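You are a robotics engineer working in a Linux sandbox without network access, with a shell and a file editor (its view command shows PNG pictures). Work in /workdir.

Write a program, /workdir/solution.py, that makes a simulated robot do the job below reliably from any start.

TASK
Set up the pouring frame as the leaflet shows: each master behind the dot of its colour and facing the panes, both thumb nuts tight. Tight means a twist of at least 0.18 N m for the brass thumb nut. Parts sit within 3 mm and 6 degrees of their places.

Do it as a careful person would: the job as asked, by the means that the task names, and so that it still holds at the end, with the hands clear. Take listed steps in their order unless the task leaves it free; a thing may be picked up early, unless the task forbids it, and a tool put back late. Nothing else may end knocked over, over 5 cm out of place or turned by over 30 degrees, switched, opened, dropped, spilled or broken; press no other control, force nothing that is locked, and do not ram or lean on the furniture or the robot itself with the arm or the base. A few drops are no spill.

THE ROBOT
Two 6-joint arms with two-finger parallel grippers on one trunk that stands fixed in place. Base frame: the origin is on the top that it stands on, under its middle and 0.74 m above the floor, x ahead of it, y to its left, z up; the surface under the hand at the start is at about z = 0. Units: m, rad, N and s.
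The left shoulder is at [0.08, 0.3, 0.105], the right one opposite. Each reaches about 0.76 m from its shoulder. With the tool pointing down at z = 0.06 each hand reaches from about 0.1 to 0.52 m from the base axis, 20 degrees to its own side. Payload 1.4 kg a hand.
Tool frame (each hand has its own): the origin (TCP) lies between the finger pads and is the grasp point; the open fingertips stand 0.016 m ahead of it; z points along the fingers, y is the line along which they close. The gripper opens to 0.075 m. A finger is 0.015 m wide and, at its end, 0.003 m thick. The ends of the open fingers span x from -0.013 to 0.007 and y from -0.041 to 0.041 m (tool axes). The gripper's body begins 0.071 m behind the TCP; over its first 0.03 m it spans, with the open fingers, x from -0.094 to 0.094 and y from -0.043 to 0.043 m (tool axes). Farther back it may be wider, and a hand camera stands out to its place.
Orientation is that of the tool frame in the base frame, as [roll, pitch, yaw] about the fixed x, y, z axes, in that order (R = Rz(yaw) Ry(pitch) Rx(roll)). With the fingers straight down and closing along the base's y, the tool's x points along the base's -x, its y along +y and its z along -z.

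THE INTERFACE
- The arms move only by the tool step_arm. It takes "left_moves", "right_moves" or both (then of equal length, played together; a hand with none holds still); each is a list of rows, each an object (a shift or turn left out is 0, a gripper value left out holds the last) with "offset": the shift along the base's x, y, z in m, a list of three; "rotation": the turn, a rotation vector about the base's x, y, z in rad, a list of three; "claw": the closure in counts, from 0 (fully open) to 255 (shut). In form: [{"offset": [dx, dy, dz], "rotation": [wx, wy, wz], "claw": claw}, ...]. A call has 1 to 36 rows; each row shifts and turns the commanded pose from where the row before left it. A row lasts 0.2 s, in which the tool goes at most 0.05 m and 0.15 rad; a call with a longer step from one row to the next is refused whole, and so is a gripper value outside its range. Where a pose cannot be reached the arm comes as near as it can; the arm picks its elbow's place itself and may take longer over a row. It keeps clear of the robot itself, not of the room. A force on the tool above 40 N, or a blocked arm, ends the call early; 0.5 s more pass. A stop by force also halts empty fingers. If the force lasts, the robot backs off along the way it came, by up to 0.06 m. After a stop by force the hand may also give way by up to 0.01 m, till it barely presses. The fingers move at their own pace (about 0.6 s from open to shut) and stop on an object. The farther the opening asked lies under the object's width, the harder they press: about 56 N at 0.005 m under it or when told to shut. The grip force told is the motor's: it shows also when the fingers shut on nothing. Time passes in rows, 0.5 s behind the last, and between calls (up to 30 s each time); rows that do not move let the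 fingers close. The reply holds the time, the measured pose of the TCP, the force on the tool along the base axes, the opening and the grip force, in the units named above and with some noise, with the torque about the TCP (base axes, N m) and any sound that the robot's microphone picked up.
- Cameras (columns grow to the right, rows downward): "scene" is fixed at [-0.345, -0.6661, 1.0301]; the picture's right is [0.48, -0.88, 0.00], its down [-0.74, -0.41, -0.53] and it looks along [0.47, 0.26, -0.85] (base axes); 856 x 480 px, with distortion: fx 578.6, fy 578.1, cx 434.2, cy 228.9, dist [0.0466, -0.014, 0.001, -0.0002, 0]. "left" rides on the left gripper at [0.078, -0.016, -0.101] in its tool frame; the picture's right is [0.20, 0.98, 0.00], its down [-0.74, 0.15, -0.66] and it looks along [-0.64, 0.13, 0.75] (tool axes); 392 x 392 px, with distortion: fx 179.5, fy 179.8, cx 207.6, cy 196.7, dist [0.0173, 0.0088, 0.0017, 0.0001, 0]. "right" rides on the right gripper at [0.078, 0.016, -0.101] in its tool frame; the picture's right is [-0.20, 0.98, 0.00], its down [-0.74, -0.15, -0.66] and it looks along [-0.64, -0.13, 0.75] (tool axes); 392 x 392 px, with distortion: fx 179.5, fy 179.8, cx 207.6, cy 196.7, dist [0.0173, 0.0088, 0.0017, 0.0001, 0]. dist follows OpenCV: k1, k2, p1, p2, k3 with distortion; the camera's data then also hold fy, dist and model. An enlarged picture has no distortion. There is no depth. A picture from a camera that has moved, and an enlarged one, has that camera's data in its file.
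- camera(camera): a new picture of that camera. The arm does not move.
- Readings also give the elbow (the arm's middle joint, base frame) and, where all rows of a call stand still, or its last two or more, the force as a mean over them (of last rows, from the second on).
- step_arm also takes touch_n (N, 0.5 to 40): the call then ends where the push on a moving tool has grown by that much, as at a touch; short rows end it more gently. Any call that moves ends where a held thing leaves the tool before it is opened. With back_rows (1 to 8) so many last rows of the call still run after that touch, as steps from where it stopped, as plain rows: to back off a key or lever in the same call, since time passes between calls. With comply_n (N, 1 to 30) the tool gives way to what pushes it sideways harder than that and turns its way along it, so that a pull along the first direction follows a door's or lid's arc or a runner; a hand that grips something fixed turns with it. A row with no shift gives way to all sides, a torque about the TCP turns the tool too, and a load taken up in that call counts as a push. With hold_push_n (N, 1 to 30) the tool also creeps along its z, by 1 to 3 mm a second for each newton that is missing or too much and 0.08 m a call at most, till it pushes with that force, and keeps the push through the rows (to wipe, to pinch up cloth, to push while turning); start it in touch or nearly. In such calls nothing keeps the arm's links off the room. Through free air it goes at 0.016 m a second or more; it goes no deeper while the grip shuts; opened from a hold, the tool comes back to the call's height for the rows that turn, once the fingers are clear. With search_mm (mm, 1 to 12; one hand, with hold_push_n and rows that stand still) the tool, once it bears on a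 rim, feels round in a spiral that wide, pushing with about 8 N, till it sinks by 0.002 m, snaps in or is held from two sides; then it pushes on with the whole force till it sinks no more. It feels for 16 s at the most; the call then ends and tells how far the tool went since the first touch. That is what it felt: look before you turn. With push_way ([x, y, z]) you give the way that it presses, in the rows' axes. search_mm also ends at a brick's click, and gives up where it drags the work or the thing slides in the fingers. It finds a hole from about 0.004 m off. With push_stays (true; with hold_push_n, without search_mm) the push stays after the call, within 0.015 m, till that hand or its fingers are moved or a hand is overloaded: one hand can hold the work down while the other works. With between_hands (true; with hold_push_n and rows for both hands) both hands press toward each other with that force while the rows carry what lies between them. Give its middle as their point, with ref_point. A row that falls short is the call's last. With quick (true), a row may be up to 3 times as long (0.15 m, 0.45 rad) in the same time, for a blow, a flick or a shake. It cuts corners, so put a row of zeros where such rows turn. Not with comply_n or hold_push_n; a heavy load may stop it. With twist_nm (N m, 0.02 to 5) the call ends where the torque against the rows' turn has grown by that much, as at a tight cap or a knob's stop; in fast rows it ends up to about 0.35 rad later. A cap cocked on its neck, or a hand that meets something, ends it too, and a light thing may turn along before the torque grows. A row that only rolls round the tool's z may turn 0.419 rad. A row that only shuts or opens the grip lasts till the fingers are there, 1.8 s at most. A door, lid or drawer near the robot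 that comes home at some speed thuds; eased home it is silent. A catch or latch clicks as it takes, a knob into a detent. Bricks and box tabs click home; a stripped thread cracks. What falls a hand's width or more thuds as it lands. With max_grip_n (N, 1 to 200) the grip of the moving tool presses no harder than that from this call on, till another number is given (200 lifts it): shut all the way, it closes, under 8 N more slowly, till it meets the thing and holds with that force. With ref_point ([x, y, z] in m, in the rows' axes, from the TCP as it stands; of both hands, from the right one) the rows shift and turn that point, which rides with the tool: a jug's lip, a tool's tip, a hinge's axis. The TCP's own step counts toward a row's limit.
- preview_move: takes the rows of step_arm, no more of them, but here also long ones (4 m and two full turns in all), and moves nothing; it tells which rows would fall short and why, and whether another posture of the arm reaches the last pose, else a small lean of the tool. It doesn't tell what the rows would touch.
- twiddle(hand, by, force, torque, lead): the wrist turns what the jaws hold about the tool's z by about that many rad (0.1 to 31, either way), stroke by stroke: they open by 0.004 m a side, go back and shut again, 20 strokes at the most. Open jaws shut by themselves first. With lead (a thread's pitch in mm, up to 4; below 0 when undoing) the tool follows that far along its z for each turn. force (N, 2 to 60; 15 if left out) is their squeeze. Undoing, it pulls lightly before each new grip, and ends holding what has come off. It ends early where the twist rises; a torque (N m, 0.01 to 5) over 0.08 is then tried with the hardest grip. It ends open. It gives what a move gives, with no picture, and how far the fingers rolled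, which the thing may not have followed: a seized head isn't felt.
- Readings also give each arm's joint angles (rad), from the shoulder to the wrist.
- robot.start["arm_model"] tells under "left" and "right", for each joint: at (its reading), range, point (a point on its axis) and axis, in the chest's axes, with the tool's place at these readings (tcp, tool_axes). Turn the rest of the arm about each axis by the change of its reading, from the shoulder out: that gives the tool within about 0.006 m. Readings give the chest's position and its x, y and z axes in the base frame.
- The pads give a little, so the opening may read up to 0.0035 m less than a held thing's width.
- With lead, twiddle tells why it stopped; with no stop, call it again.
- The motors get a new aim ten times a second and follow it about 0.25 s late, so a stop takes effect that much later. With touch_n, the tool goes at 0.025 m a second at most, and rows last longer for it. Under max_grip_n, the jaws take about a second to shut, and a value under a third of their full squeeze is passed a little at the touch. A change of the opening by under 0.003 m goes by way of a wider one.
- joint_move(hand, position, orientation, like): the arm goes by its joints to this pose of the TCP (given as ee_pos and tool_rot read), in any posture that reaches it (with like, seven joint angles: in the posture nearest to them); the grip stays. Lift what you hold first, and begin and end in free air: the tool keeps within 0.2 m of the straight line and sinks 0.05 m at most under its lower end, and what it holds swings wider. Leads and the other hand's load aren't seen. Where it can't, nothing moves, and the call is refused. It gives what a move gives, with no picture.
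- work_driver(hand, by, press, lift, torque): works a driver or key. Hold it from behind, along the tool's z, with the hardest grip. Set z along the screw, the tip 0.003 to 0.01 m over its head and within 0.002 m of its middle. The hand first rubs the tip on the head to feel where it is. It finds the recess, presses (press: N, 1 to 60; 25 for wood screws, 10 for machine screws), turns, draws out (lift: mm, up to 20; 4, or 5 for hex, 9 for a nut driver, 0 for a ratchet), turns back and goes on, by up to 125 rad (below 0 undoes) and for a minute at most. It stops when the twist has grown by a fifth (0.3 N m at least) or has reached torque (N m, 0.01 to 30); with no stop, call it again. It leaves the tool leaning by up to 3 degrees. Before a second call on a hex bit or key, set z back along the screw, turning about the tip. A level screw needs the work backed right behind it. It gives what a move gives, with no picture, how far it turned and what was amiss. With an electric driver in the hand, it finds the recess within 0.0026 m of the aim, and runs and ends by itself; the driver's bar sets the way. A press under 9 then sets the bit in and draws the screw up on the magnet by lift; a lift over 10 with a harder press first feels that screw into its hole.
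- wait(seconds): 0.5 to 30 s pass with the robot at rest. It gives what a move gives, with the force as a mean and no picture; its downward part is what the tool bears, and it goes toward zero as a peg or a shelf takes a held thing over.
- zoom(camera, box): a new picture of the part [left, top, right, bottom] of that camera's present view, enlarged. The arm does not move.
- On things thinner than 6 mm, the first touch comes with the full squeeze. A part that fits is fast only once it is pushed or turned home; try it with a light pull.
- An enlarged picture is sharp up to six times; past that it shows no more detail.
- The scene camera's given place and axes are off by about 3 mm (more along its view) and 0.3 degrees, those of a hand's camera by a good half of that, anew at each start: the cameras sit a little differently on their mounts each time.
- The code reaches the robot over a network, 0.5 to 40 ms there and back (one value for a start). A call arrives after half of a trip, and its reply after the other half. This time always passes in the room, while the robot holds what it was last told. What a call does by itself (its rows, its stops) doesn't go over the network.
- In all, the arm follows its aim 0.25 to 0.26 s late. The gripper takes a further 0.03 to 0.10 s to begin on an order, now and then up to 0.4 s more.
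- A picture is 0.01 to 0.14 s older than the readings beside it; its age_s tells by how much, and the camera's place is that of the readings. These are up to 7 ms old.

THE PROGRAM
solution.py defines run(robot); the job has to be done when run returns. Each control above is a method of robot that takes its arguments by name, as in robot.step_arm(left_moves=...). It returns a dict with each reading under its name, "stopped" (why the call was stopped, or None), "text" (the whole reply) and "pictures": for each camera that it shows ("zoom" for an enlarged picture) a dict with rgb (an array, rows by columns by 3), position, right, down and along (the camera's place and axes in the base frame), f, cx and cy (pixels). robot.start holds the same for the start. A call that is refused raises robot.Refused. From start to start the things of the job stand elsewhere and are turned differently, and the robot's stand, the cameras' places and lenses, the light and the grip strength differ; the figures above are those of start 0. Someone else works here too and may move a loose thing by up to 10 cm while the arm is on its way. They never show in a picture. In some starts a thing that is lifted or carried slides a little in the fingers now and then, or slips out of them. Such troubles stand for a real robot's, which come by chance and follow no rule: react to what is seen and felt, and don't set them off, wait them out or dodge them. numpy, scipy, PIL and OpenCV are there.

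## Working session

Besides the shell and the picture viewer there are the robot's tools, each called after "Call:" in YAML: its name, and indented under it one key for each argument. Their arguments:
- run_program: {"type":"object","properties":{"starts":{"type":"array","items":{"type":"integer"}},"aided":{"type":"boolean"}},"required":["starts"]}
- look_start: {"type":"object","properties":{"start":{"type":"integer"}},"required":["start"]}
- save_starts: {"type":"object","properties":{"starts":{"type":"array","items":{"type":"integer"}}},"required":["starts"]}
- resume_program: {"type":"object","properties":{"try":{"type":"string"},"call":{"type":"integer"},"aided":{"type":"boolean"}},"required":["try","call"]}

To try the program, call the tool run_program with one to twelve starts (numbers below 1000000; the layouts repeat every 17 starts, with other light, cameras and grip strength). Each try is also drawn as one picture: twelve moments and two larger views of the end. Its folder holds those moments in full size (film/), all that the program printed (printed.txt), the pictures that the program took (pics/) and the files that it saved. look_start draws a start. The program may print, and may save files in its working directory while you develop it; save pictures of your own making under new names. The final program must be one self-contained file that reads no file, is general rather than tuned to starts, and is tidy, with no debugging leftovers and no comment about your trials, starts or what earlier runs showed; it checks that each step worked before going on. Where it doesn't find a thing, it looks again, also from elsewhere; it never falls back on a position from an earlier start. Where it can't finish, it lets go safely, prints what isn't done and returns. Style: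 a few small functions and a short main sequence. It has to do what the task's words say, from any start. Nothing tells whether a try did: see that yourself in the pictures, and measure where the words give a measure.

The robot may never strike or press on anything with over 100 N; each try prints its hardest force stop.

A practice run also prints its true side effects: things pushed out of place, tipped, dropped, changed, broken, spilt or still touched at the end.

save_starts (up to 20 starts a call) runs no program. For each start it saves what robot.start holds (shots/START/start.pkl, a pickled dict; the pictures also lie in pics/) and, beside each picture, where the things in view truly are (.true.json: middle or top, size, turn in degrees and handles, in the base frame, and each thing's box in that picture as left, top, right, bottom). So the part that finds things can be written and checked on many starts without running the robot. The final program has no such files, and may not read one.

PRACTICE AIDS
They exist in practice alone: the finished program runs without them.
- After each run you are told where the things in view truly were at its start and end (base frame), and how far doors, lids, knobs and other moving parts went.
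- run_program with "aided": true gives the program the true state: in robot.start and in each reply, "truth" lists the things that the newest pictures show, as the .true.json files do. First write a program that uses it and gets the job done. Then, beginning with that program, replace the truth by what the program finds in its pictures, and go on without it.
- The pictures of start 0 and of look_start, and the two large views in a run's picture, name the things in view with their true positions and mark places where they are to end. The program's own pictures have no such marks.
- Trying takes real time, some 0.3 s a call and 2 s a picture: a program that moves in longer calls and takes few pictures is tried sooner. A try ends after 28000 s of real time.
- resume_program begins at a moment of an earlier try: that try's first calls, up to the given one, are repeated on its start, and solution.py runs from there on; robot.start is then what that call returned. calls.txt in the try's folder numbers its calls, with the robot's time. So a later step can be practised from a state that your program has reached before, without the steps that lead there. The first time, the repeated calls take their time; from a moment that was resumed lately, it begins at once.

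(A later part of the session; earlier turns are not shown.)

Call:
run_program:
  starts: [1,7,10,6,4,11,65,68,71,60,66,63]
  aided: true

```text
start 1: the program ran to its end; ended at 1801 s after 892 calls; force stops 0; side effects: pf nut1 on the floor; picture: runs/023_start1/film.png
truly, at the start (base frame, m): pouring frame middle [0.319, 0.085, 0.056], turned -94.0 degrees; brass sprue former middle [0.418, 0.068, 0.01], turned -24.0 degrees; silver signet master middle [0.315, -0.202, 0.026], turned -95.0 degrees; brass sprue former middle [0.352, -0.43, 0.011], turned 116.0 degrees; gold band master middle [0.323, -0.114, 0.025], turned -95.0 degrees; brass sprue former middle [0.491, -0.131, 0.011], turned 92.0 degrees; copper stone master middle [0.311, -0.245, 0.029], turned -95.0 degrees; brass sprue former middle [0.123, -0.191, 0.011], turned -151.0 degrees; teal heart master middle [0.319, -0.158, 0.025], turned -95.0 degrees; aluminium divider middle [0.295, 0.306, 0.044], turned -5.0 degrees; aluminium divider middle [0.349, 0.301, 0.044], turned -5.0 degrees; aluminium divider middle [0.404, 0.296, 0.044], turned -5.0 degrees; clear pane middle [0.385, -0.224, 0.04], turned -88.0 degrees; clear pane middle [0.427, -0.223, 0.04], turned -88.0 degrees; blue top plate middle [0.416, 0.037, 0.005], turned -93.0 degrees; brass thumb nut middle [0.278, -0.398, 0.008], turned -67.0 degrees
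truly, at the end (base frame, m): pouring frame middle [0.319, 0.085, 0.056], turned -95.0 degrees; brass sprue former middle [0.316, 0.061, 0.02], turned -173.0 degrees; silver signet master middle [0.315, -0.202, 0.026], turned -95.0 degrees; gold band master middle [0.323, -0.114, 0.025], turned -95.0 degrees; brass sprue former middle [0.313, 0.01, 0.02], turned -51.0 degrees; copper stone master middle [0.311, -0.245, 0.029], turned -95.0 degrees; teal heart master middle [0.319, -0.158, 0.025], turned -95.0 degrees; aluminium divider middle [0.295, 0.306, 0.044], turned -5.0 degrees; aluminium divider middle [0.349, 0.301, 0.044], turned -5.0 degrees; aluminium divider middle [0.404, 0.296, 0.044], turned -5.0 degrees; clear pane middle [0.384, -0.224, 0.04], turned -88.0 degrees; clear pane middle [0.425, -0.223, 0.04], turned -88.0 degrees; blue top plate middle [0.319, 0.084, 0.091], turned -95.0 degrees; brass thumb nut middle [0.31, -0.024, 0.11], turned 97.0 degrees; valve spring middle [0.19, -0.593, 0.026], turned -90.0 degrees; valve plunger middle [0.238, -0.545, 0.035], turned -90.0 degrees
The pouring frame is set up.

start 7: the program ran to its end; ended at 1494 s after 796 calls; force stops 0; side effects: none; picture: runs/023_start7/film.png
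truly, at the start (base frame, m): pouring frame middle [0.322, 0.076, 0.056], turned -90.0 degrees; brass sprue former middle [0.494, 0.001, 0.011], turned -124.0 degrees; silver signet master middle [0.219, -0.197, 0.026], turned -97.0 degrees; brass sprue former middle [0.254, 0.11, 0.011], turned 16.0 degrees; gold band master middle [0.229, -0.11, 0.025], turned -97.0 degrees; brass sprue former middle [0.32, -0.383, 0.011], turned 94.0 degrees; copper stone master middle [0.213, -0.241, 0.029], turned -97.0 degrees; brass sprue former middle [0.54, -0.267, 0.011], turned 72.0 degrees; teal heart master middle [0.224, -0.154, 0.025], turned -97.0 degrees; aluminium divider middle [0.25, 0.308, 0.044], turned -6.0 degrees; aluminium divider middle [0.304, 0.303, 0.044], turned -6.0 degrees; aluminium divider middle [0.359, 0.297, 0.044], turned -6.0 degrees; clear pane middle [0.394, -0.189, 0.04], turned -98.0 degrees; clear pane middle [0.436, -0.196, 0.04], turned -98.0 degrees; blue top plate middle [0.427, 0.064, 0.005], turned -84.0 degrees; brass thumb nut middle [0.278, -0.323, 0.008], turned -16.0 degrees
truly, at the end (base frame, m): pouring frame middle [0.322, 0.076, 0.056], turned -90.0 degrees; brass sprue former middle [0.323, 0.151, 0.02], turned -20.0 degrees; silver signet master middle [0.219, -0.197, 0.026], turned -97.0 degrees; brass sprue former middle [0.322, 0.051, 0.02], turned 134.0 degrees; gold band master middle [0.229, -0.11, 0.025], turned -97.0 degrees; brass sprue former middle [0.322, 0.101, 0.02], turned -164.0 degrees; copper stone master middle [0.213, -0.241, 0.029], turned -97.0 degrees; brass sprue former middle [0.322, 0.001, 0.02], turned 156.0 degrees; teal heart master middle [0.224, -0.154, 0.025], turned -97.0 degrees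; aluminium divider middle [0.25, 0.308, 0.044], turned -6.0 degrees; aluminium divider middle [0.304, 0.303, 0.044], turned -6.0 degrees; aluminium divider middle [0.359, 0.297, 0.044], turned -6.0 degrees; clear pane middle [0.394, -0.189, 0.04], turned -98.0 degrees; clear pane middle [0.436, -0.196, 0.04], turned -98.0 degrees; blue top plate middle [0.323, 0.076, 0.091], turned -90.0 degrees; brass thumb nut middle [0.322, -0.033, 0.11], turned 138.0 degrees
The pouring frame is set up.

start 10: the program ran to its end; ended at 2162 s after 980 calls; force stops 0; side effects: none; picture: runs/023_start10/film.png
truly, at the start (base frame, m): pouring frame middle [0.36, 0.189, 0.056], turned -90.0 degrees; brass sprue former middle [0.463, 0.089, 0.011], turned 168.0 degrees; silver signet master middle [0.191, -0.078, 0.026], turned -71.0 degrees; brass sprue former middle [0.508, -0.16, 0.011], turned -169.0 degrees; gold band master middle [0.163, 0.005, 0.025], turned -71.0 degrees; brass sprue former middle [0.24, -0.23, 0.011], turned -56.0 degrees; copper stone master middle [0.206, -0.12, 0.029], turned -71.0 degrees; brass sprue former middle [0.552, -0.251, 0.011], turned -162.0 degrees; teal heart master middle [0.177, -0.037, 0.025], turned -71.0 degrees; aluminium divider middle [0.203, 0.408, 0.044], turned -15.0 degrees; aluminium divider middle [0.256, 0.394, 0.044], turned -15.0 degrees; aluminium divider middle [0.309, 0.379, 0.044], turned -15.0 degrees; clear pane middle [0.382, -0.088, 0.04], turned -86.0 degrees; clear pane middle [0.424, -0.085, 0.04], turned -86.0 degrees; blue top plate middle [0.477, 0.271, 0.005], turned 82.0 degrees; brass thumb nut middle [0.138, -0.225, 0.008], turned -57.0 degrees
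truly, at the end (base frame, m): pouring frame middle [0.36, 0.189, 0.056], turned -90.0 degrees; brass sprue former middle [0.36, 0.214, 0.02], turned -99.0 degrees; silver signet master middle [0.191, -0.078, 0.026], turned -71.0 degrees; brass sprue former middle [0.36, 0.164, 0.02], turned 147.0 degrees; gold band master middle [0.163, 0.005, 0.025], turned -71.0 degrees; brass sprue former middle [0.36, 0.264, 0.02], turned -127.0 degrees; copper stone master middle [0.206, -0.12, 0.029], turned -71.0 degrees; brass sprue former middle [0.221, 0.164, 0.008], turned -161.0 degrees; teal heart master middle [0.177, -0.037, 0.025], turned -71.0 degrees; aluminium divider middle [0.203, 0.408, 0.044], turned -15.0 degrees; aluminium divider middle [0.256, 0.394, 0.044], turned -15.0 degrees; aluminium divider middle [0.309, 0.379, 0.044], turned -15.0 degrees; clear pane middle [0.382, -0.088, 0.04], turned -86.0 degrees; clear pane middle [0.424, -0.085, 0.04], turned -86.0 degrees; blue top plate middle [0.477, 0.271, 0.005], turned 82.0 degrees; brass thumb nut middle [0.138, -0.225, 0.008], turned -57.0 degrees
The pouring frame is set up.

start 6: the program ran to its end; ended at 2271 s after 922 calls; force stops 0; side effects: pf nut2 on the floor; picture: runs/023_start6/film.png
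truly, at the start (base frame, m): pouring frame middle [0.312, 0.089, 0.056], turned -87.0 degrees; brass sprue former middle [0.14, -0.232, 0.011], turned -148.0 degrees; silver signet master middle [0.333, -0.224, 0.026], turned -88.0 degrees; brass sprue former middle [0.395, 0.052, 0.011], turned 115.0 degrees; gold band master middle [0.329, -0.136, 0.025], turned -88.0 degrees; brass sprue former middle [0.207, -0.063, 0.011], turned -109.0 degrees; copper stone master middle [0.335, -0.268, 0.029], turned -88.0 degrees; brass sprue former middle [0.12, -0.137, 0.011], turned -31.0 degrees; teal heart master middle [0.331, -0.18, 0.025], turned -88.0 degrees; aluminium divider middle [0.279, 0.283, 0.044], turned 5.0 degrees; aluminium divider middle [0.334, 0.288, 0.044], turned 5.0 degrees; aluminium divider middle [0.388, 0.293, 0.044], turned 5.0 degrees; clear pane middle [0.428, -0.221, 0.04], turned -85.0 degrees; clear pane middle [0.469, -0.218, 0.04], turned -85.0 degrees; blue top plate middle [0.447, 0.07, 0.005], turned -90.0 degrees; brass thumb nut middle [0.269, -0.33, 0.008], turned -117.0 degrees
truly, at the end (base frame, m): pouring frame middle [0.312, 0.089, 0.056], turned -87.0 degrees; silver signet master middle [0.333, -0.224, 0.026], turned -87.0 degrees; gold band master middle [0.329, -0.136, 0.025], turned -88.0 degrees; brass sprue former middle [0.036, -0.087, 0.008], turned 11.0 degrees; copper stone master middle [0.334, -0.267, 0.029], turned -84.0 degrees; teal heart master middle [0.331, -0.18, 0.025], turned -88.0 degrees; aluminium divider middle [0.279, 0.283, 0.044], turned 5.0 degrees; aluminium divider middle [0.334, 0.288, 0.044], turned 5.0 degrees; aluminium divider middle [0.388, 0.293, 0.044], turned 5.0 degrees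; clear pane middle [0.431, -0.221, 0.04], turned -85.0 degrees; clear pane middle [0.47, -0.218, 0.04], turned -85.0 degrees; blue top plate middle [0.312, 0.088, 0.091], turned -87.0 degrees; brass thumb nut middle [0.384, -0.222, 0.013], turned 150.0 degrees; brass strainer middle [0.19, -0.545, 0.024], turned -90.0 degrees; valve spring middle [0.19, -0.593, 0.026], turned -90.0 degrees; valve plunger middle [0.238, -0.545, 0.035], turned -90.0 degrees
The pouring frame is set up.

start 4: the program ran to its end; ended at 1430 s after 670 calls; force stops 0; side effects: none; picture: runs/023_start4/film.png
truly, at the start (base frame, m): pouring frame middle [0.346, 0.177, 0.056], turned -95.0 degrees; brass sprue former middle [0.519, -0.187, 0.011], turned 146.0 degrees; silver signet master middle [0.315, -0.101, 0.026], turned -85.0 degrees; brass sprue former middle [0.13, -0.09, 0.011], turned -171.0 degrees; gold band master middle [0.308, -0.014, 0.025], turned -85.0 degrees; brass sprue former middle [0.24, 0.11, 0.011], turned -81.0 degrees; copper stone master middle [0.319, -0.145, 0.029], turned -85.0 degrees; brass sprue former middle [0.165, 0.092, 0.011], turned -11.0 degrees; teal heart master middle [0.312, -0.057, 0.025], turned -85.0 degrees; aluminium divider middle [0.341, 0.39, 0.044], turned -11.0 degrees; aluminium divider middle [0.395, 0.38, 0.044], turned -11.0 degrees; aluminium divider middle [0.449, 0.369, 0.044], turned -11.0 degrees; clear pane middle [0.388, -0.1, 0.04], turned -94.0 degrees; clear pane middle [0.43, -0.104, 0.04], turned -94.0 degrees; blue top plate middle [0.468, 0.189, 0.005], turned -89.0 degrees; brass thumb nut middle [0.131, -0.157, 0.008], turned -117.0 degrees
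truly, at the end (base frame, m): pouring frame middle [0.346, 0.177, 0.056], turned -95.0 degrees; brass sprue former middle [0.344, 0.153, 0.02], turned 81.0 degrees; silver signet master middle [0.353, 0.252, 0.043], turned 84.0 degrees; gold band master middle [0.349, 0.203, 0.042], turned 85.0 degrees; brass sprue former middle [0.353, 0.252, 0.02], turned -40.0 degrees; copper stone master middle [0.344, -0.015, 0.011], turned 115.0 degrees; brass sprue former middle [0.349, 0.202, 0.02], turned 28.0 degrees; teal heart master middle [0.044, -0.073, 0.003], turned -169.0 degrees; aluminium divider middle [0.341, 0.39, 0.044], turned -11.0 degrees; aluminium divider middle [0.395, 0.38, 0.044], turned -11.0 degrees; aluminium divider middle [0.449, 0.369, 0.044], turned -11.0 degrees; clear pane middle [0.388, -0.1, 0.04], turned -94.0 degrees; clear pane middle [0.43, -0.104, 0.04], turned -94.0 degrees; blue top plate middle [0.468, 0.189, 0.005], turned -89.0 degrees; brass thumb nut middle [0.131, -0.157, 0.008], turned -117.0 degrees; brass thumb nut middle [0.211, -0.268, 0.008], turned -52.0 degrees
The pouring frame is set up.

start 11: the program ran to its end; ended at 2184 s after 741 calls; force stops 0; side effects: none; picture: runs/023_start11/film.png
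truly, at the start (base frame, m): pouring frame middle [0.346, 0.172, 0.056], turned -85.0 degrees; brass sprue former middle [0.492, -0.081, 0.011], turned -37.0 degrees; silver signet master middle [0.31, -0.09, 0.026], turned -86.0 degrees; brass sprue former middle [0.254, 0.218, 0.011], turned 93.0 degrees; gold band master middle [0.303, -0.002, 0.025], turned -86.0 degrees; brass sprue former middle [0.264, 0.137, 0.011], turned -39.0 degrees; copper stone master middle [0.314, -0.134, 0.029], turned -86.0 degrees; brass sprue former middle [0.189, -0.026, 0.011], turned -39.0 degrees; teal heart master middle [0.307, -0.046, 0.025], turned -86.0 degrees; aluminium divider middle [0.287, 0.388, 0.044], turned 7.0 degrees; aluminium divider middle [0.342, 0.395, 0.044], turned 7.0 degrees; clear pane middle [0.397, -0.107, 0.04], turned -92.0 degrees; clear pane middle [0.439, -0.109, 0.04], turned -92.0 degrees; blue top plate middle [0.455, 0.197, 0.005], turned -93.0 degrees; brass thumb nut middle [0.268, -0.215, 0.008], turned 146.0 degrees; brass thumb nut middle [0.331, -0.257, 0.008], turned 57.0 degrees
truly, at the end (base frame, m): pouring frame middle [0.346, 0.172, 0.056], turned -85.0 degrees; brass sprue former middle [0.353, 0.097, 0.02], turned -167.0 degrees; silver signet master middle [0.199, 0.231, 0.004], turned 87.0 degrees; brass sprue former middle [0.348, 0.147, 0.02], turned -77.0 degrees; gold band master middle [0.303, -0.002, 0.025], turned -86.0 degrees; brass sprue former middle [0.339, 0.247, 0.02], turned 12.0 degrees; copper stone master middle [0.314, -0.134, 0.029], turned -86.0 degrees; brass sprue former middle [0.343, 0.197, 0.02], turned 42.0 degrees; teal heart master middle [0.307, -0.046, 0.025], turned -86.0 degrees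; aluminium divider middle [0.232, 0.382, 0.044], turned 7.0 degrees; aluminium divider middle [0.287, 0.388, 0.044], turned 7.0 degrees; aluminium divider middle [0.342, 0.395, 0.044], turned 7.0 degrees; clear pane middle [0.397, -0.107, 0.04], turned -92.0 degrees; clear pane middle [0.439, -0.109, 0.04], turned -92.0 degrees; blue top plate middle [0.455, 0.197, 0.005], turned -93.0 degrees; brass thumb nut middle [0.268, -0.215, 0.008], turned 146.0 degrees
The pouring frame is set up.

start 65: the program ran to its end; ended at 2050 s after 1183 calls; force stops 0; side effects: none; picture: runs/023_start65/film.png
truly, at the start (base frame, m): pouring frame middle [0.33, 0.171, 0.056], turned -92.0 degrees; brass sprue former middle [0.507, -0.139, 0.011], turned -141.0 degrees; silver signet master middle [0.3, -0.096, 0.026], turned -93.0 degrees; brass sprue former middle [0.061, -0.164, 0.011], turned -115.0 degrees; gold band master middle [0.305, -0.009, 0.025], turned -93.0 degrees; brass sprue former middle [0.497, 0.013, 0.011], turned -115.0 degrees; copper stone master middle [0.298, -0.14, 0.029], turned -93.0 degrees; brass sprue former middle [0.448, -0.297, 0.011], turned 174.0 degrees; teal heart master middle [0.303, -0.052, 0.025], turned -93.0 degrees; aluminium divider middle [0.249, 0.378, 0.044], turned -21.0 degrees; aluminium divider middle [0.3, 0.359, 0.044], turned -21.0 degrees; clear pane middle [0.385, -0.091, 0.04], turned -95.0 degrees; clear pane middle [0.427, -0.095, 0.04], turned -95.0 degrees; blue top plate middle [0.473, 0.205, 0.005], turned -91.0 degrees; brass thumb nut middle [0.241, -0.265, 0.008], turned 68.0 degrees; brass thumb nut middle [0.279, -0.206, 0.008], turned -106.0 degrees
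truly, at the end (base frame, m): pouring frame middle [0.329, 0.171, 0.056], turned -92.0 degrees; silver signet master middle [0.332, 0.246, 0.043], turned -93.0 degrees; aluminium divider middle [0.332, 0.221, 0.046], turned -92.0 degrees; aluminium divider middle [0.328, 0.121, 0.046], turned -92.0 degrees; aluminium divider middle [0.329, 0.172, 0.046], turned -92.0 degrees; clear pane middle [0.315, 0.173, 0.051], turned -92.0 degrees; clear pane middle [0.344, 0.172, 0.051], turned -92.0 degrees; blue top plate middle [0.329, 0.171, 0.091], turned -92.0 degrees; brass thumb nut middle [0.325, 0.062, 0.104], turned 57.0 degrees; brass thumb nut middle [0.334, 0.28, 0.104], turned -41.0 degrees; valve spring middle [0.19, -0.493, 0.026], turned -90.0 degrees; brass strainer middle [0.19, -0.445, 0.024], turned -90.0 degrees; red seal bush middle [0.238, -0.493, 0.024], turned -90.0 degrees; valve plunger middle [0.238, -0.445, 0.035], turned -90.0 degrees; valve parts board middle [0.262, -0.469, 0.01], turned -90.0 degrees; white heater cartridge middle [0.286, -0.493, 0.026], turned -90.0 degrees
The pouring frame is set up.

start 68: the program ran to its end; ended at 1709 s after 1056 calls; force stops 0; side effects: none; picture: runs/023_start68/film.png
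truly, at the start (base frame, m): pouring frame middle [0.26, -0.265, 0.056], turned -87.0 degrees; brass sprue former middle [0.051, -0.441, 0.011], turned -60.0 degrees; silver signet master middle [0.263, -0.589, 0.026], turned -86.0 degrees; brass sprue former middle [0.106, -0.666, 0.011], turned 41.0 degrees; gold band master middle [0.257, -0.501, 0.025], turned -86.0 degrees; brass sprue former middle [0.422, -0.74, 0.011], turned -14.0 degrees; copper stone master middle [0.267, -0.633, 0.029], turned -86.0 degrees; brass sprue former middle [0.048, -0.511, 0.011], turned -15.0 degrees; teal heart master middle [0.26, -0.545, 0.025], turned -86.0 degrees; aluminium divider middle [0.273, -0.068, 0.044], turned 6.0 degrees; aluminium divider middle [0.328, -0.062, 0.044], turned 6.0 degrees; clear pane middle [0.355, -0.584, 0.04], turned -90.0 degrees; clear pane middle [0.397, -0.585, 0.04], turned -90.0 degrees; blue top plate middle [0.378, -0.325, 0.005], turned -98.0 degrees; brass thumb nut middle [0.216, -0.706, 0.008], turned -89.0 degrees; brass thumb nut middle [0.265, -0.721, 0.008], turned -31.0 degrees
truly, at the end (base frame, m): pouring frame middle [0.26, -0.265, 0.056], turned -87.0 degrees; brass sprue former middle [0.263, -0.341, 0.02], turned 123.0 degrees; silver signet master middle [0.257, -0.19, 0.043], turned 93.0 degrees; aluminium divider middle [0.263, -0.315, 0.046], turned -88.0 degrees; clear pane middle [0.275, -0.265, 0.051], turned 93.0 degrees; clear pane middle [0.246, -0.267, 0.051], turned 92.0 degrees; blue top plate middle [0.261, -0.266, 0.091], turned 93.0 degrees; brass thumb nut middle [0.255, -0.157, 0.104], turned -95.0 degrees; brass thumb nut middle [0.265, -0.374, 0.104], turned 4.0 degrees; green signet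 pattern middle [0.212, 0.525, 0.026], turned 0.0 degrees; green signet pattern middle [0.212, 0.445, 0.026], turned 0.0 degrees; green signet pattern middle [0.212, 0.405, 0.026], turned 0.0 degrees; master board middle [0.238, -0.569, 0.007], turned -86.0 degrees; pattern board middle [0.232, 0.485, 0.007], turned -90.0 degrees; long wax trunk middle [0.342, 0.445, 0.029], turned -90.0 degrees; brass strainer middle [0.14, -0.895, 0.024], turned -90.0 degrees
The pouring frame is set up.

start 71: the program ran to its end; ended at 2349 s after 1319 calls; force stops 0; side effects: none; picture: runs/023_start71/film.png
truly, at the start (base frame, m): pouring frame middle [0.331, 0.064, 0.056], turned -95.0 degrees; brass sprue former middle [0.323, -0.41, 0.011], turned 168.0 degrees; silver signet master middle [0.317, -0.232, 0.026], turned -90.0 degrees; brass sprue former middle [0.408, -0.428, 0.011], turned 30.0 degrees; brass sprue former middle [0.119, -0.136, 0.011], turned -43.0 degrees; copper stone master middle [0.317, -0.276, 0.029], turned -90.0 degrees; brass sprue former middle [0.531, -0.251, 0.011], turned 89.0 degrees; teal heart master middle [0.317, -0.188, 0.025], turned -90.0 degrees; aluminium divider middle [0.254, 0.296, 0.044], turned -18.0 degrees; aluminium divider middle [0.306, 0.279, 0.044], turned -18.0 degrees; aluminium divider middle [0.358, 0.262, 0.044], turned -18.0 degrees; clear pane middle [0.397, -0.213, 0.04], turned -87.0 degrees; clear pane middle [0.439, -0.21, 0.04], turned -87.0 degrees; blue top plate middle [0.432, 0.038, 0.005], turned -88.0 degrees; brass thumb nut middle [0.238, -0.367, 0.008], turned 64.0 degrees; brass thumb nut middle [0.288, -0.359, 0.008], turned -77.0 degrees
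truly, at the end (base frame, m): pouring frame middle [0.331, 0.064, 0.056], turned -95.0 degrees; silver signet master middle [0.337, 0.139, 0.043], turned -94.0 degrees; aluminium divider middle [0.335, 0.114, 0.046], turned -94.0 degrees; aluminium divider middle [0.331, 0.064, 0.046], turned -95.0 degrees; aluminium divider middle [0.327, 0.014, 0.046], turned -95.0 degrees; clear pane middle [0.345, 0.064, 0.051], turned -95.0 degrees; clear pane middle [0.317, 0.066, 0.051], turned -95.0 degrees; blue top plate middle [0.332, 0.064, 0.091], turned -95.0 degrees; brass thumb nut middle [0.322, -0.044, 0.104], turned -168.0 degrees; brass thumb nut middle [0.34, 0.173, 0.104], turned 178.0 degrees; brass strainer middle [0.19, -0.545, 0.024], turned -90.0 degrees; valve plunger middle [0.238, -0.545, 0.035], turned -90.0 degrees; red seal bush middle [0.238, -0.593, 0.024], turned -90.0 degrees; wax runner middle [0.279, 0.505, 0.009], turned -90.0 degrees; valve parts board middle [0.262, -0.569, 0.01], turned -90.0 degrees; copper nozzle tip middle [0.286, -0.545, 0.03], turned -90.0 degrees
Trying again, as the frame is not where it was seen.
Trying again, as the nut slipped out of the fingers.
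Trying again, as the frame is not where it was seen.
The pouring frame is set up.

start 60: the program ran to its end; ended at 5185 s after 1926 calls; force stops 0; side effects: none; picture: runs/023_start60/film.png
truly, at the start (base frame, m): pouring frame middle [0.354, -0.017, 0.056], turned -87.0 degrees; brass sprue former middle [0.271, -0.129, 0.011], turned -107.0 degrees; silver signet master middle [0.247, -0.337, 0.026], turned -77.0 degrees; brass sprue former middle [0.454, -0.124, 0.011], turned 8.0 degrees; gold band master middle [0.228, -0.251, 0.025], turned -77.0 degrees; brass sprue former middle [0.383, -0.523, 0.011], turned -169.0 degrees; copper stone master middle [0.256, -0.38, 0.029], turned -77.0 degrees; brass sprue former middle [0.211, -0.07, 0.011], turned -159.0 degrees; teal heart master middle [0.237, -0.294, 0.025], turned -77.0 degrees; aluminium divider middle [0.149, 0.131, 0.044], turned -32.0 degrees; aluminium divider middle [0.195, 0.102, 0.044], turned -32.0 degrees; aluminium divider middle [0.242, 0.073, 0.044], turned -32.0 degrees; clear pane middle [0.391, -0.322, 0.04], turned -80.0 degrees; clear pane middle [0.432, -0.315, 0.04], turned -80.0 degrees; blue top plate middle [0.47, 0.038, 0.005], turned -95.0 degrees; brass thumb nut middle [0.196, -0.462, 0.008], turned -117.0 degrees
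truly, at the end (base frame, m): pouring frame middle [0.354, -0.017, 0.056], turned -87.0 degrees; brass sprue former middle [0.35, 0.058, 0.02], turned 63.0 degrees; silver signet master middle [0.35, 0.059, 0.043], turned 93.0 degrees; brass sprue former middle [0.355, -0.042, 0.02], turned -49.0 degrees; gold band master middle [0.352, 0.009, 0.042], turned -87.0 degrees; copper stone master middle [0.354, -0.042, 0.046], turned -87.0 degrees; brass sprue former middle [0.352, 0.008, 0.02], turned 24.0 degrees; teal heart master middle [0.358, -0.092, 0.042], turned 93.0 degrees; aluminium divider middle [0.351, 0.033, 0.046], turned 93.0 degrees; aluminium divider middle [0.354, -0.017, 0.046], turned -87.0 degrees; aluminium divider middle [0.356, -0.067, 0.046], turned -87.0 degrees; clear pane middle [0.339, -0.018, 0.051], turned 93.0 degrees; clear pane middle [0.368, -0.017, 0.051], turned 93.0 degrees; blue top plate middle [0.417, 0.099, 0.014], turned -61.0 degrees; brass thumb nut middle [0.196, -0.462, 0.008], turned -117.0 degrees; brass thumb nut middle [0.412, -0.467, 0.008], turned -92.0 degrees
Trying again, as the plate slipped out of the fingers.
Trying again, as a plate is not found.
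Trying again, as a plate is not found.
Trying again, as a plate is not found.
Trying again, as a plate is not found.
Stopped, as a plate is not found. Not done: 1 x plate, 2 x nut, tightening the nuts.

start 66: the program ran to its end; ended at 1863 s after 1129 calls; force stops 0; side effects: none; picture: runs/023_start66/film.png
truly, at the start (base frame, m): pouring frame middle [0.357, -0.026, 0.056], turned -87.0 degrees; brass sprue former middle [0.472, -0.075, 0.011], turned -34.0 degrees; silver signet master middle [0.317, -0.298, 0.026], turned -92.0 degrees; brass sprue former middle [0.122, -0.196, 0.011], turned -25.0 degrees; gold band master middle [0.32, -0.21, 0.025], turned -92.0 degrees; brass sprue former middle [0.194, -0.22, 0.011], turned 87.0 degrees; copper stone master middle [0.316, -0.342, 0.029], turned -92.0 degrees; brass sprue former middle [0.455, -0.127, 0.011], turned 121.0 degrees; teal heart master middle [0.319, -0.254, 0.025], turned -92.0 degrees; aluminium divider middle [0.354, 0.171, 0.044], turned 7.0 degrees; aluminium divider middle [0.409, 0.178, 0.044], turned 7.0 degrees; aluminium divider middle [0.463, 0.185, 0.044], turned 7.0 degrees; clear pane middle [0.4, -0.325, 0.04], turned -94.0 degrees; clear pane middle [0.442, -0.328, 0.04], turned -94.0 degrees; blue top plate middle [0.163, -0.005, 0.005], turned 69.0 degrees; brass thumb nut middle [0.16, -0.411, 0.008], turned -57.0 degrees
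truly, at the end (base frame, m): pouring frame middle [0.357, -0.026, 0.056], turned -87.0 degrees; silver signet master middle [0.354, 0.048, 0.043], turned -88.0 degrees; aluminium divider middle [0.354, 0.024, 0.046], turned 93.0 degrees; aluminium divider middle [0.357, -0.026, 0.046], turned 93.0 degrees; aluminium divider middle [0.359, -0.076, 0.046], turned 93.0 degrees; clear pane middle [0.371, -0.026, 0.051], turned -87.0 degrees; clear pane middle [0.342, -0.028, 0.051], turned -87.0 degrees; blue top plate middle [0.357, -0.026, 0.091], turned 92.0 degrees; brass thumb nut middle [0.361, -0.135, 0.104], turned -178.0 degrees; brass thumb nut middle [0.352, 0.083, 0.104], turned 31.0 degrees; brass strainer middle [0.19, -0.645, 0.024], turned -90.0 degrees; valve spring middle [0.19, -0.693, 0.026], turned -90.0 degrees; valve plunger middle [0.238, -0.645, 0.035], turned -90.0 degrees; red seal bush middle [0.238, -0.693, 0.024], turned -90.0 degrees; valve parts board middle [0.262, -0.669, 0.01], turned -90.0 degrees; copper nozzle tip middle [0.286, -0.645, 0.03], turned -90.0 degrees
The pouring frame is set up.

start 63: the program ran to its end; ended at 1128 s after 697 calls; force stops 0; side effects: none; picture: runs/023_start63/film.png
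truly, at the start (base frame, m): pouring frame middle [0.36, 0.134, 0.056], turned -89.0 degrees; brass sprue former middle [0.499, 0.138, 0.011], turned 51.0 degrees; silver signet master middle [0.316, -0.167, 0.026], turned -90.0 degrees; brass sprue former middle [0.262, 0.109, 0.011], turned 18.0 degrees; gold band master middle [0.316, -0.079, 0.025], turned -90.0 degrees; brass sprue former middle [0.284, 0.006, 0.011], turned 105.0 degrees; copper stone master middle [0.316, -0.211, 0.029], turned -90.0 degrees; brass sprue former middle [0.203, -0.073, 0.011], turned 42.0 degrees; teal heart master middle [0.316, -0.123, 0.025], turned -90.0 degrees; aluminium divider middle [0.165, 0.235, 0.044], turned -32.0 degrees; aluminium divider middle [0.212, 0.206, 0.044], turned -32.0 degrees; aluminium divider middle [0.258, 0.177, 0.044], turned -32.0 degrees; clear pane middle [0.402, -0.191, 0.04], turned -101.0 degrees; clear pane middle [0.443, -0.199, 0.04], turned -101.0 degrees; blue top plate middle [0.447, 0.12, 0.005], turned -90.0 degrees; brass thumb nut middle [0.139, -0.192, 0.008], turned -87.0 degrees
truly, at the end (base frame, m): pouring frame middle [0.36, 0.134, 0.056], turned -89.0 degrees; brass sprue former middle [0.359, 0.209, 0.02], turned 82.0 degrees; silver signet master middle [0.358, 0.208, 0.043], turned -89.0 degrees; gold band master middle [0.359, 0.159, 0.042], turned -89.0 degrees; copper stone master middle [0.36, 0.109, 0.046], turned -89.0 degrees; teal heart master middle [0.361, 0.059, 0.042], turned -90.0 degrees; aluminium divider middle [0.359, 0.184, 0.046], turned -90.0 degrees; aluminium divider middle [0.36, 0.134, 0.046], turned -89.0 degrees; aluminium divider middle [0.36, 0.084, 0.046], turned -89.0 degrees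; clear pane middle [0.345, 0.133, 0.051], turned -89.0 degrees; clear pane middle [0.474, -0.206, 0.013], turned -101.0 degrees; blue top plate middle [0.447, 0.12, 0.005], turned -90.0 degrees; brass thumb nut middle [0.139, -0.192, 0.008], turned -87.0 degrees; brass thumb nut middle [0.303, -0.319, 0.008], turned -93.0 degrees; valve spring middle [0.19, -0.543, 0.026], turned -90.0 degrees; brass strainer middle [0.19, -0.495, 0.024], turned -90.0 degrees
Trying again, as the pane slipped out of the fingers.
Trying again, as a pane is not found.
Trying again, as a pane is not found.
Trying again, as a pane is not found.
Trying again, as a pane is not found.
Stopped, as a pane is not found. Not done: 1 x pane, 1 x plate, 2 x nut, tightening the nuts.
```

```bash
cd /workdir; for s in 60 63 71; do echo "=== $s"; grep -n "TROUBLE\|STOP\|^==" runs/023_start$s/log.txt | cut -c1-150 | tail -12; done
```

```text
=== 60
347:== divider [0.2 0.1 0. ] right lean 15 w 6 at [ 0.  0. 68.] t 753.1
373:== divider [0.15 0.13 0.  ] left lean 15 w 6 at [ 0.  0. 68.] t 792.0
399:== pane [ 0.4  -0.32  0.01] right lean 23 w 4 at [ 0. 25. 63.] t 853.4
438:== pane [ 0.44 -0.31  0.01] right lean 30 w 4 at [ 0. 25. 64.] t 964.3
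476:== plate [0.48 0.04 0.  ] left lean 23 w 44 at [0. 0. 8.] t 1058.6
488:  STOP stopped in row 7 (left hand): the held thing left the tool; the commanded pose is now the measured one
490:!! TROUBLE the plate slipped out of the fingers in move t 1103.3
588:!! TROUBLE a plate is not found in fit_next t 1872.3
687:!! TROUBLE a plate is not found in fit_next t 2673.0
784:!! TROUBLE a plate is not found in fit_next t 3494.9
883:!! TROUBLE a plate is not found in fit_next t 4345.0
978:!! TROUBLE a plate is not found in fit_next t 5175.6
=== 63
293:== divider [0.26 0.18 0.  ] left lean 8 w 6 at [ 0.  0. 67.] t 799.9
319:== divider [0.21 0.21 0.  ] left lean 8 w 6 at [ 0.  0. 67.] t 861.1
345:== divider [0.16 0.24 0.  ] left lean 7 w 6 at [ 0.  0. 67.] t 897.6
371:== pane [ 0.41 -0.19  0.01] right lean 38 w 4 at [ -0. -25.  64.] t 942.6
413:== pane [ 0.45 -0.19  0.01] right lean 38 w 4 at [ -0. -25.  64.] t 1052.0
424:  STOP stopped in row 1 (right hand): the held thing left the tool; the commanded pose is now the measured one
426:!! TROUBLE the pane slipped out of the fingers in move t 1073.3
438:!! TROUBLE a pane is not found in fit_next t 1106.1
441:!! TROUBLE a pane is not found in fit_next t 1108.8
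444:!! TROUBLE a pane is not found in fit_next t 1110.3
447:!! TROUBLE a pane is not found in fit_next t 1111.9
450:!! TROUBLE a pane is not found in fit_next t 1113.4
=== 71
570:!! TROUBLE the nut slipped out of the fingers in move t 1361.6
580:== nut [ 0.26 -0.36  0.  ] right lean 23 w 26 at [ 0.  0. 10.] t 1369.5
607:== nut [ 0.35 -0.36  0.  ] right lean 0 w 26 at [0. 0. 8.] t 1422.1
629:== nut [ 0.21 -0.02  0.  ] left lean 15 w 26 at [ 0.  0. 10.] t 1465.9
655:== tighten
770:  STOP stopped in row 9 (right hand): the torque grew by the amount asked; the commanded pose is now the measured one
778:  STOP stopped in row 5 (right hand): the torque grew by the amount asked; the commanded pose is now the measured one
786:== tighten
803:!! TROUBLE the frame is not where it was seen in tighten t 1909.0
815:== tighten
900:  STOP stopped in row 16 (left hand): the torque grew by the amount asked; the commanded pose is now the measured one
908:  STOP stopped in row 7 (left hand): the torque grew by the amount asked; the commanded pose is now the measured one
```

```bash
cd /workdir; for s in 1 7 10 6 4 11; do echo "=== $s"; grep -n "!!\|^==\|detour\|examine \w* met" runs/023_start$s/log.txt | grep -v "examine t" | sed 's/ in [a-z_]* t / t/; s/TROUBLE //' | cut -c1-105 | awk -F: '{printf "%s; ", $2}' | cut -c1-3300; echo; done
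```

```text
=== 1
  examine former met 1 former true-believed [-0.94 -1.56  0.04] tilt 47 span 29/21.0 at [101.  -8.  10; == former [0.41 0.06 0.  ] left lean 52 w 16 at [ 2.  0. 17.] t 427.1; !! DEV DROP former [317.  63. 138.] t 473.4; !! the former slipped out of the fingers t475.5;   examine former met 1 former true-believed [-2.1  -1.85  0.07] tilt 90 span 22/15.9 at [ 59. -67.   ; == former [0.36 0.01 0.01] right lean 52 w 16 at [ 2.  0. 17.] t 511.3; == former [0.31 0.05 0.01] right lean 15 w 16 at [ 0.  0. 14.] t 585.2; == former [ 0.34 -0.44  0.  ] right lean 7 w 16 at [ 0.  0. 14.] t 628.6; !! DEV DROP former [ 436. -273.  186.] t 664.5; !! the former slipped out of the fingers t666.3;   examine former met 1 former true-believed [-4.08 -0.24  0.9 ] tilt 90 span 22/16.2 at [ 202. -306. ;   detour cost 40 tilt 90 at [212. -53.   8.]; == former [ 0.5  -0.24  0.01] right lean 82 w 16 at [ 0.  0. 12.] t 707.2; == former [ 0.22 -0.05  0.01] right lean 45 w 16 at [ 2.  0. 17.] t 784.2; == former [ 0.12 -0.2   0.  ] right lean 22 w 16 at [ 0.  0. 15.] t 836.6; == former [ 0.49 -0.14  0.  ] right lean 7 w 16 at [ 0.  0. 14.] t 885.3; !! DEV DROP former [308.  14. 163.] t 919.8; !! the former slipped out of the fingers t921.8;   examine former met 1 former true-believed [-1.07  1.44 -0.12] tilt 90 span 20/16.0 at [-37. -72.  2; == former [0.27 0.02 0.02] right lean 52 w 16 at [ 1.  0. 16.] t 1002.0; == former [0.31 0.   0.01] left lean 15 w 16 at [ 0.  0. 14.] t 1069.2; == plate [0.41 0.03 0.  ] left lean 15 w 44 at [0. 0. 8.] t 1134.5; == nut [ 0.28 -0.41  0.  ] right lean 15 w 26 at [ 0.  0. 10.] t 1186.6; !! DEV DROP nut [ 374. -334.  129.] t 1221.6; !! the nut slipped out of the fingers t1223.4; == nut [ 0.24 -0.32  0.  ] right lean 0 w 26 at [0. 0. 8.] t 1265.2;   detour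 cost 5 tilt 0 at [186. -16.   0.]; == nut [ 0.23 -0.32  0.  ] right lean 0 w 26 at [0. 0. 8.] t 1346.6; !! the nut is not where it was seen t1354.5; !! a nut is not found t1733.9; !! GAVE UP nut a nut is not found; 

=== 7
== former [ 0.32 -0.39  0.  ] right lean 7 w 16 at [ 0.  0. 14.] t 293.0; !! DEV DROP former [342. -50. 156.] t 327.4; !! the former slipped out of the fingers t329.3;   examine former met 1 former true-believed [-0.69  1.61  0.05] tilt 90 span 22/15.9 at [-101. -116. ; == former [ 0.22 -0.05  0.01] left lean 52 w 16 at [ 5.  0. 13.] t 371.2; == former [0.26 0.11 0.  ] left lean 15 w 16 at [ 0.  0. 14.] t 442.8; !! DEV DROP former [341.  83. 108.] t 466.5; !! the former slipped out of the fingers t468.5;   examine former met 1 former true-believed [0.6  1.25 0.6 ] tilt 90 span 22/15.9 at [ 21. -16.  23.]; == former [0.34 0.06 0.02] right lean 67 w 16 at [ 1.  0. 16.] t 521.6; == former [ 0.5  -0.01  0.  ] right lean 38 w 16 at [ 0.  0. 16.] t 595.4; == former [ 0.54 -0.27  0.  ] right lean 15 w 16 at [ 0.  0. 14.] t 651.9; !! DEV DROP former [327.  25. 159.] t 694.6; !! the former slipped out of the fingers t696.4;   examine former met 1 former true-believed [ 1.15 -0.68  0.29] tilt 180 span 22/22.1 at [  9. -88.  ;   detour cost 219 tilt 117 at [195.  13.  14.]; == former [ 0.34 -0.02  0.04] left lean 135 w 16 at [ 1.  0. 11.] t 799.4; !! the former is not where it was put t906.8;   examine former met 1 former true-believed [-1.99  0.68 -0.45] tilt 90 span 19/15.9 at [-140.  -59. ;   detour cost 30 tilt 90 at [191.  66.   8.]; == former [0.2  0.02 0.01] left lean 90 w 22 at [ 0.  0. 11.] t 952.8; == former [0.19 0.07 0.01] right lean 45 w 16 at [ 2.  0. 17.] t 1022.9; == plate [0.43 0.06 0.  ] left lean 23 w 44 at [0. 0. 8.] t 1093.8; == nut [ 0.28 -0.33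  0.  ] right lean 15 w 26 at [ 0.  0. 10.] t 1161.1; !! DEV DROP nut [308. -68. 187.] t 1196.9; !! the nut slipped out of the fingers t1198.8;   examine nut met 1 nut true-believed [-1.37  0.72 -0.39] tilt 46 span 32/25.6 at [ -17. -140.   11.]; == nut [ 0.31 -0.06  0.01] right lean 38 w 26 at [ 2.  0. 13.] t 1237.0;   detour cost 5 tilt 0 at [210. -16.   0.]; == nut [ 0.22 -0.32  0.  ] right lean 0 w 26 at [0. 0. 8.] t 1294.0; !! DEV DROP nut [290. -10. 184.] t 1322.7; !! the nut slipped out of the fingers t1324.6;   examine nut met 1 nut true-believed [  49.19 -158.46   97.08] tilt 0 span 16/25.7 at [-49.  49.  13; == nut [0.29 0.12 0.01] right lean 75 w 26 at [ 0.  0. 11.] t 1380.3; 

=== 10
== former [0.46 0.1  0.  ] left lean 15 w 16 at [ 0.  0. 14.] t 314.9; !! DEV DROP former [381. 188. 136.] t 353.8; !! the former slipped out of the fingers t355.8; == former [ 0.24 -0.23  0.  ] left lean 30 w 16 at [ 0.  0. 15.] t 837.8; !! DEV DROP former [ 269. -160.  133.] t 919.2; !! the former slipped out of the fingers t921.1;   examine former met 1 former true-believed [0.22 0.07 0.01] tilt 56 span 28/19.1 at [-154. -345.   ;   examine former met 0 ; == former [ 0.2  -0.16  0.  ] left lean 30 w 16 at [ 6.  0. 16.] t 1556.3; == former [ 0.51 -0.15  0.  ] right lean 30 w 16 at [ 0.  0. 15.] t 1665.2; == former [ 0.56 -0.24  0.  ] right lean 38 w 16 at [ 0.  0. 16.] t 1732.8; !! DEV DROP former [314. 160. 147.] t 1762.4; !! the former slipped out of the fingers t1764.7;   examine former met 1 former true-believed [ 1.09  0.2  -0.36] tilt 84 span 20/16.7 at [ 6.  1. 23.;   examine former met 1 former true-believed [ 1.07 -1.07  0.23] tilt 90 span 22/16.0 at [-141.  -18.; == former [0.37 0.19 0.02] left lean 52 w 16 at [-0.  0. 21.] t 1920.4; == former [0.21 0.18 0.01] left lean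 60 w 16 at [ 3.  0. 16.] t 1977.7; !! the former does not go in t2128.2; 

=== 6
== former [ 0.21 -0.06  0.  ] left lean 0 w 16 at [ 0.  0. 13.] t 256.1; !! DEV DROP former [205. -52.  74.] t 301.2; !! the former slipped out of the fingers t303.0;   examine former met 1 former true-believed [-0.01 -2.74  0.03] tilt 90 span 18/15.9 at [-285. -159. ; !! no hand can bring the former to its place t371.4; !! GAVE UP former no hand can bring the former to its place; == former [0.39 0.07 0.  ] left lean 0 w 16 at [ 0.  0. 13.] t 402.8; !! DEV DROP former [384.  69.  75.] t 434.6; !! the former slipped out of the fingers t436.5;   examine former met 1 former true-believed [0.44 1.48 0.01] tilt 90 span 19/16.0 at [ 99. -19.   8.];   detour cost 38 tilt 90 at [214. -50.   8.]; == former [0.39 0.1  0.01] right lean 90 w 16 at [ 3.  0. 12.] t 506.0; == former [ 0.21 -0.05  0.01] left lean 45 w 16 at [ 2.  0. 17.] t 595.6; == former [ 0.12 -0.13  0.  ] left lean 15 w 16 at [ 0.  0. 14.] t 663.2; == former [ 0.15 -0.23  0.  ] right lean 7 w 16 at [ 0.  0. 14.] t 716.9; !! DEV DROP former [ 295. -158.  136.] t 751.5; !! the former slipped out of the fingers t753.4;   examine former met 1 former true-believed [ 1.23 -0.75  0.11] tilt 90 span 22/16.1 at [ -61. -249. ; == former [ 0.28 -0.15  0.02] right lean 52 w 16 at [ 2.  0. 14.] t 790.5; == plate [0.44 0.09 0.  ] left lean 8 w 44 at [0. 0. 7.] t 845.6; == nut [ 0.34 -0.37  0.  ] right lean 15 w 26 at [ 0.  0. 10.] t 915.2; !! DEV DROP nut [ 376. -131.  151.] t 949.3; !! the nut slipped out of the fingers t951.1; == nut [ 0.28 -0.32  0.  ] right lean 15 w 26 at [ 0.  0. 10.] t 1269.7; !! DEV DROP nut [ 341. -224.  130.] t 1337.2; !! the nut slipped out of the fingers t1339.0;   examine nut met 1 nut true-believed [ 2.12  1.67 -0.1 ]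 tilt 90 span 28/25.9 at [  54. -316.   13.;   detour cost 38 tilt 50 at [187.  50.   6.]; == nut [ 0.38 -0.22  0.01] right lean 97 w 26 at [ 4. -0. 15.] t 1751.8; !! the nut is not where it was seen t1793.9;   examine nut met 1 nut true-believed [ 2.04  1.34 -0.06] tilt 90 span 28/25.9 at [  54. -316.   13.; 

=== 4
== former [0.17 0.09 0.  ] left lean 0 w 16 at [ 0.  0. 13.] t 285.0; == former [ 0.14 -0.09  0.  ] left lean 15 w 16 at [ 0.  0. 14.] t 340.7; == former [0.25 0.11 0.  ] left lean 15 w 16 at [ 0.  0. 14.] t 396.1; == former [ 0.53 -0.18  0.  ] right lean 30 w 16 at [ 0.  0. 15.] t 450.4; == silver [ 0.33 -0.1   0.01] left lean 30 w 11 at [ 0.  0. 35.] t 523.2; == gold [ 0.32 -0.01  0.  ] left lean 8 w 9 at [ 0.  0. 32.] t 582.2; !! DEV DROP gold [387. 139. 169.] t 610.2; !! the gold slipped out of the fingers t612.5;   examine gold met 1 gold true-believed [-0.56  0.6   0.01] tilt 90 span 9/9.1 at [-111.  -15.    4.]; == gold [0.24 0.19 0.  ] left lean 71 w 23 at [ 3.  1. 30.] t 742.1; == gold [0.35 0.21 0.02] left lean 15 w 9 at [ 0.  0. 33.] t 825.3; == copper [ 0.33 -0.14  0.01] left lean 30 w 22 at [ 0.  0. 30.] t 873.4; !! DEV DROP copper [360.  42. 200.] t 897.8; !! the copper slipped out of the fingers t899.7;   examine copper met 1 copper true-believed [-0.11 -0.01  0.18] tilt 106 span 36/20.0 at [  15. -191.; !! no hand can bring the copper to its place t1168.5; !! GAVE UP copper no hand can bring the copper to its place; == teal [ 0.32 -0.06  0.  ] right lean 15 w 6 at [ 0.  0. 31.] t 1187.8; !! DEV DROP teal [340.  68. 197.] t 1212.2; !! the teal slipped out of the fingers t1214.0; !! no hand can bring the teal to its place t1397.7; !! GAVE UP teal no hand can bring the teal to its place; 

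=== 11
== former [ 0.19 -0.03  0.  ] left lean 0 w 16 at [ 0.  0. 13.] t 382.8; == former [0.26 0.14 0.  ] left lean 15 w 16 at [ 0.  0. 14.] t 443.1; == former [0.25 0.22 0.  ] left lean 15 w 16 at [ 0.  0. 14.] t 486.1; !! the former is not where it was seen t493.9;   examine former met 1 former true-believed [-0.59  0.29  0.82] tilt 90 span 20/15.9 at [-144.    5. ; == former [0.2  0.17 0.01] left lean 67 w 16 at [ 3.  0. 16.] t 553.4; !! the former is not where it was seen t571.9;   examine former met 1 former true-believed [ 1.98 -0.02 -2.65] tilt 90 span 20/15.9 at [-147.    6. ; == former [0.2  0.17 0.01] left lean 67 w 16 at [ 3.  0. 16.] t 623.6; == former [ 0.49 -0.08  0.  ] right lean 30 w 16 at [ 0.  0. 15.] t 676.7; == silver [ 0.31 -0.09  0.01] left lean 8 w 11 at [ 0.  0. 33.] t 750.8; !! DEV DROP silver [393. 189. 162.] t 796.3; !! the silver slipped out of the fingers t798.1; 
```

```bash
cd /workdir; for d in runs/01[5-9]_* runs/020_* runs/021_* runs/023_*; do [ -f $d/log.txt ] || continue; n=$(grep -c "^== [a-z]* \[" $d/log.txt); echo -n "$(basename $d | sed 's/_start/:/')($n) "; grep "^== \|left the tool\|slipped out\|DEV DROP" $d/log.txt | awk '/^==/{p=$2;k++;dd=0} /DEV DROP/{dd=1} /slipped out|left the tool/{if(!dd && last!=k){printf "[%s #%d] ",p,k; last=k}}'; done | fold -w 200; echo; sed -n 476,500p runs/023_start60/log.txt | cut -c1-170; sed -n 413,428p runs/023_start63/log.txt | cut -c1-170
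```

```text
015:10(4) 015:12(4) 015:2(1) 015:6(1) 015:9(5) 016:19(20) 016:20(0) 016:24(14) 016:27(9) 016:30(5) 016:31(0) 016:32(15) [plate #15] 016:33(3) 017:11(10) 017:2(7) [former #2] 017:34(15) 017:35(4) [form
er #4] 017:37(13) 017:41(18) 017:47(8) 017:48(7) 017:5(16) [gold #6] [nut #15] 017:50(13) 017:8(15) 017:9(14) 018:0(0) 019:34(5) [former #5] 019:37(17) 019:47(16) 019:48(15) [divider #15] 019:50(16) 0
19:53(17) 020:34(0) 021:0(26) 021:1(8) 021:10(25) [former #8] 021:11(28) 021:2(18) [divider #11] 021:3(30) 021:4(14) 021:5(16) 021:6(30) 021:7(19) 021:8(18) 021:9(17) 023:1(14) 023:10(7) 023:11(7) 023
:4(10) 023:6(11) 023:60(15) [plate #15] 023:63(13) [pane #13] 023:65(17) 023:66(16) 023:68(16) 023:7(14) 023:71(20) [nut #17] 
== plate [0.48 0.04 0.  ] left lean 23 w 44 at [0. 0. 8.] t 1058.6
  set_jaws 58.0 -> 58.4 f=0
   #205 left PLATE met 1.00 [ 0.4  0.  -0.3 -2.1 -0.4  0.7] at [476.  41.   5.]
  settle True t=1088 miss [ 0.1  0.  -0.1  0.1  0.6  0.5] dz -1.0 -1.0 -1.8 -1.5 +0.5
   #206 left PLATE met 1.00 [ 0.3 -0.   0.2  1.   0.9  1. ] at [477.  41.   6.]
  settle True t=1095 miss [-0.1  0.  -0.3  0.2  0.9 -0.7] dz +1.1 -2.0 -2.1 -2.1 -2.3 -0.4 +2.4 +2.0 +2.0 -0.7
  settle True t=1097 miss [0.  0.2 0.  0.2 0.1 0.3] dz +3.2 +0.3
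  set_jaws 0.0 -> 43.3 f=55
   #207 left PLATE met 0.64 [-0.2 -0.9 -0.1  0.4  2.6 -6. ] at [474.  39.  27.]
   #208 left PLATE met 1.00 [-0.4 -0.3 -0.   0.2 -0.2 -6.6] at [475.  41.  26.]
  locate_load plate true-believed [ 0.37  0.67 -0.43] tilt 2 span 16/15.7 at [116.  51.  26.]
  put_in frame [ 0.  0. 86.]
  STOP stopped in row 7 (left hand): the held thing left the tool; the commanded pose is now the measured one
  NOTE {'stopped in row 7 (left hand)': 'the held thing left the tool; the commanded pose is now the measured one'}
!! TROUBLE the plate slipped out of the fingers in move t 1103.3
  TRUTH blue top plate [0.417, 0.099, 0.014] 24 -61.0
   #209 left PLATE met 0.55 [ 0.  -1.1 -0.6  3.3 -0.  -0.1] at [428. 103.   4.]
   #210 left PLATE met 0.53 [-0.   1.1 -0.6 -3.4 -0.1 -0.9] at [430. 102.   4.]
   #211 right PLATE met 0.49 [-0.3 -0.6 -0.8  0.9 -4.5  1.4] at [422. 101.   6.]
   #212 right PLATE met 0.45 [ 0.2  0.5 -0.7 -1.1  4.5  1.1] at [424. 100.   6.]
   #213 left PLATE met 0.37 [-0.2  0.3 -1.  -0.4 -1.5 -2.1] at [425.  97.   2.]
   #214 left PLATE met 0.38 [ 0.2 -0.3 -1.   1.   1.  -1.1] at [427.  96.   3.]
   #215 left PLATE met 0.58 [-0.5  0.7 -0.6  0.4 -3.  -6.3] at [427.  96.  -2.]
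   #216 left PLATE met 0.58 [ 0.9 -0.7 -0.6 -0.5  3.4 -5.3] at [429.  95.  -1.]
   #217 right PLATE met 0.32 [ 0.3  0.2  2.  -1.2  3.2 -0.8] at [419. 104.   4.]
== pane [ 0.45 -0.19  0.01] right lean 38 w 4 at [ -0. -25.  64.] t 1052.0
  set_jaws 18.0 -> 18.0 f=0
   #183 right PANE_BOARD met 0.98 [ 0.   0.1 -0.2  1.  -1.2  0.2] at [ 426. -190.    7.]
  settle True t=1064 miss [ 0.2 -0.   0.3  0.6 -0.6 -0.4] dz -0.5 -1.3 -1.6 -1.6 -1.4 -0.8 -0.4
   #184 right PANE_BOARD met 0.95 [-0.   0.   0.1 -0.1 -0.   0.2] at [ 426. -190.    7.]
  settle True t=1066 miss [ 0.2 -0.   0.3 -0.1  0.2 -0.4] dz -0.4
  settle True t=1068 miss [ 0.   0.1 -0.  -0.6  0.  -0.6] dz +4.3 +1.5 -0.6
  set_jaws 0.0 -> 3.3 f=52
   #185 right PANE met 0.70 [-0.1  0.4  0.1 -0.9 -0.1  0. ] at [ 445. -196.   79.]
  locate_load pane true-believed [-2.07  0.34 -0.4 ] tilt 2 span 74/70.7 at [  76. -336.   78.]
  put_in frame [14.4  0.  16. ]
  STOP stopped in row 1 (right hand): the held thing left the tool; the commanded pose is now the measured one
  NOTE {'stopped in row 1 (right hand)': 'the held thing left the tool; the commanded pose is now the measured one'}
!! TROUBLE the pane slipped out of the fingers in move t 1073.3
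  TRUTH clear pane [0.474, -0.206, 0.013] 108 -101.0
   #186 right PANE_BOARD met 0.62 [ 0.1 -0.1 -0.  -0.6 -0.2  0. ] at [ 425. -190.    7.]
```

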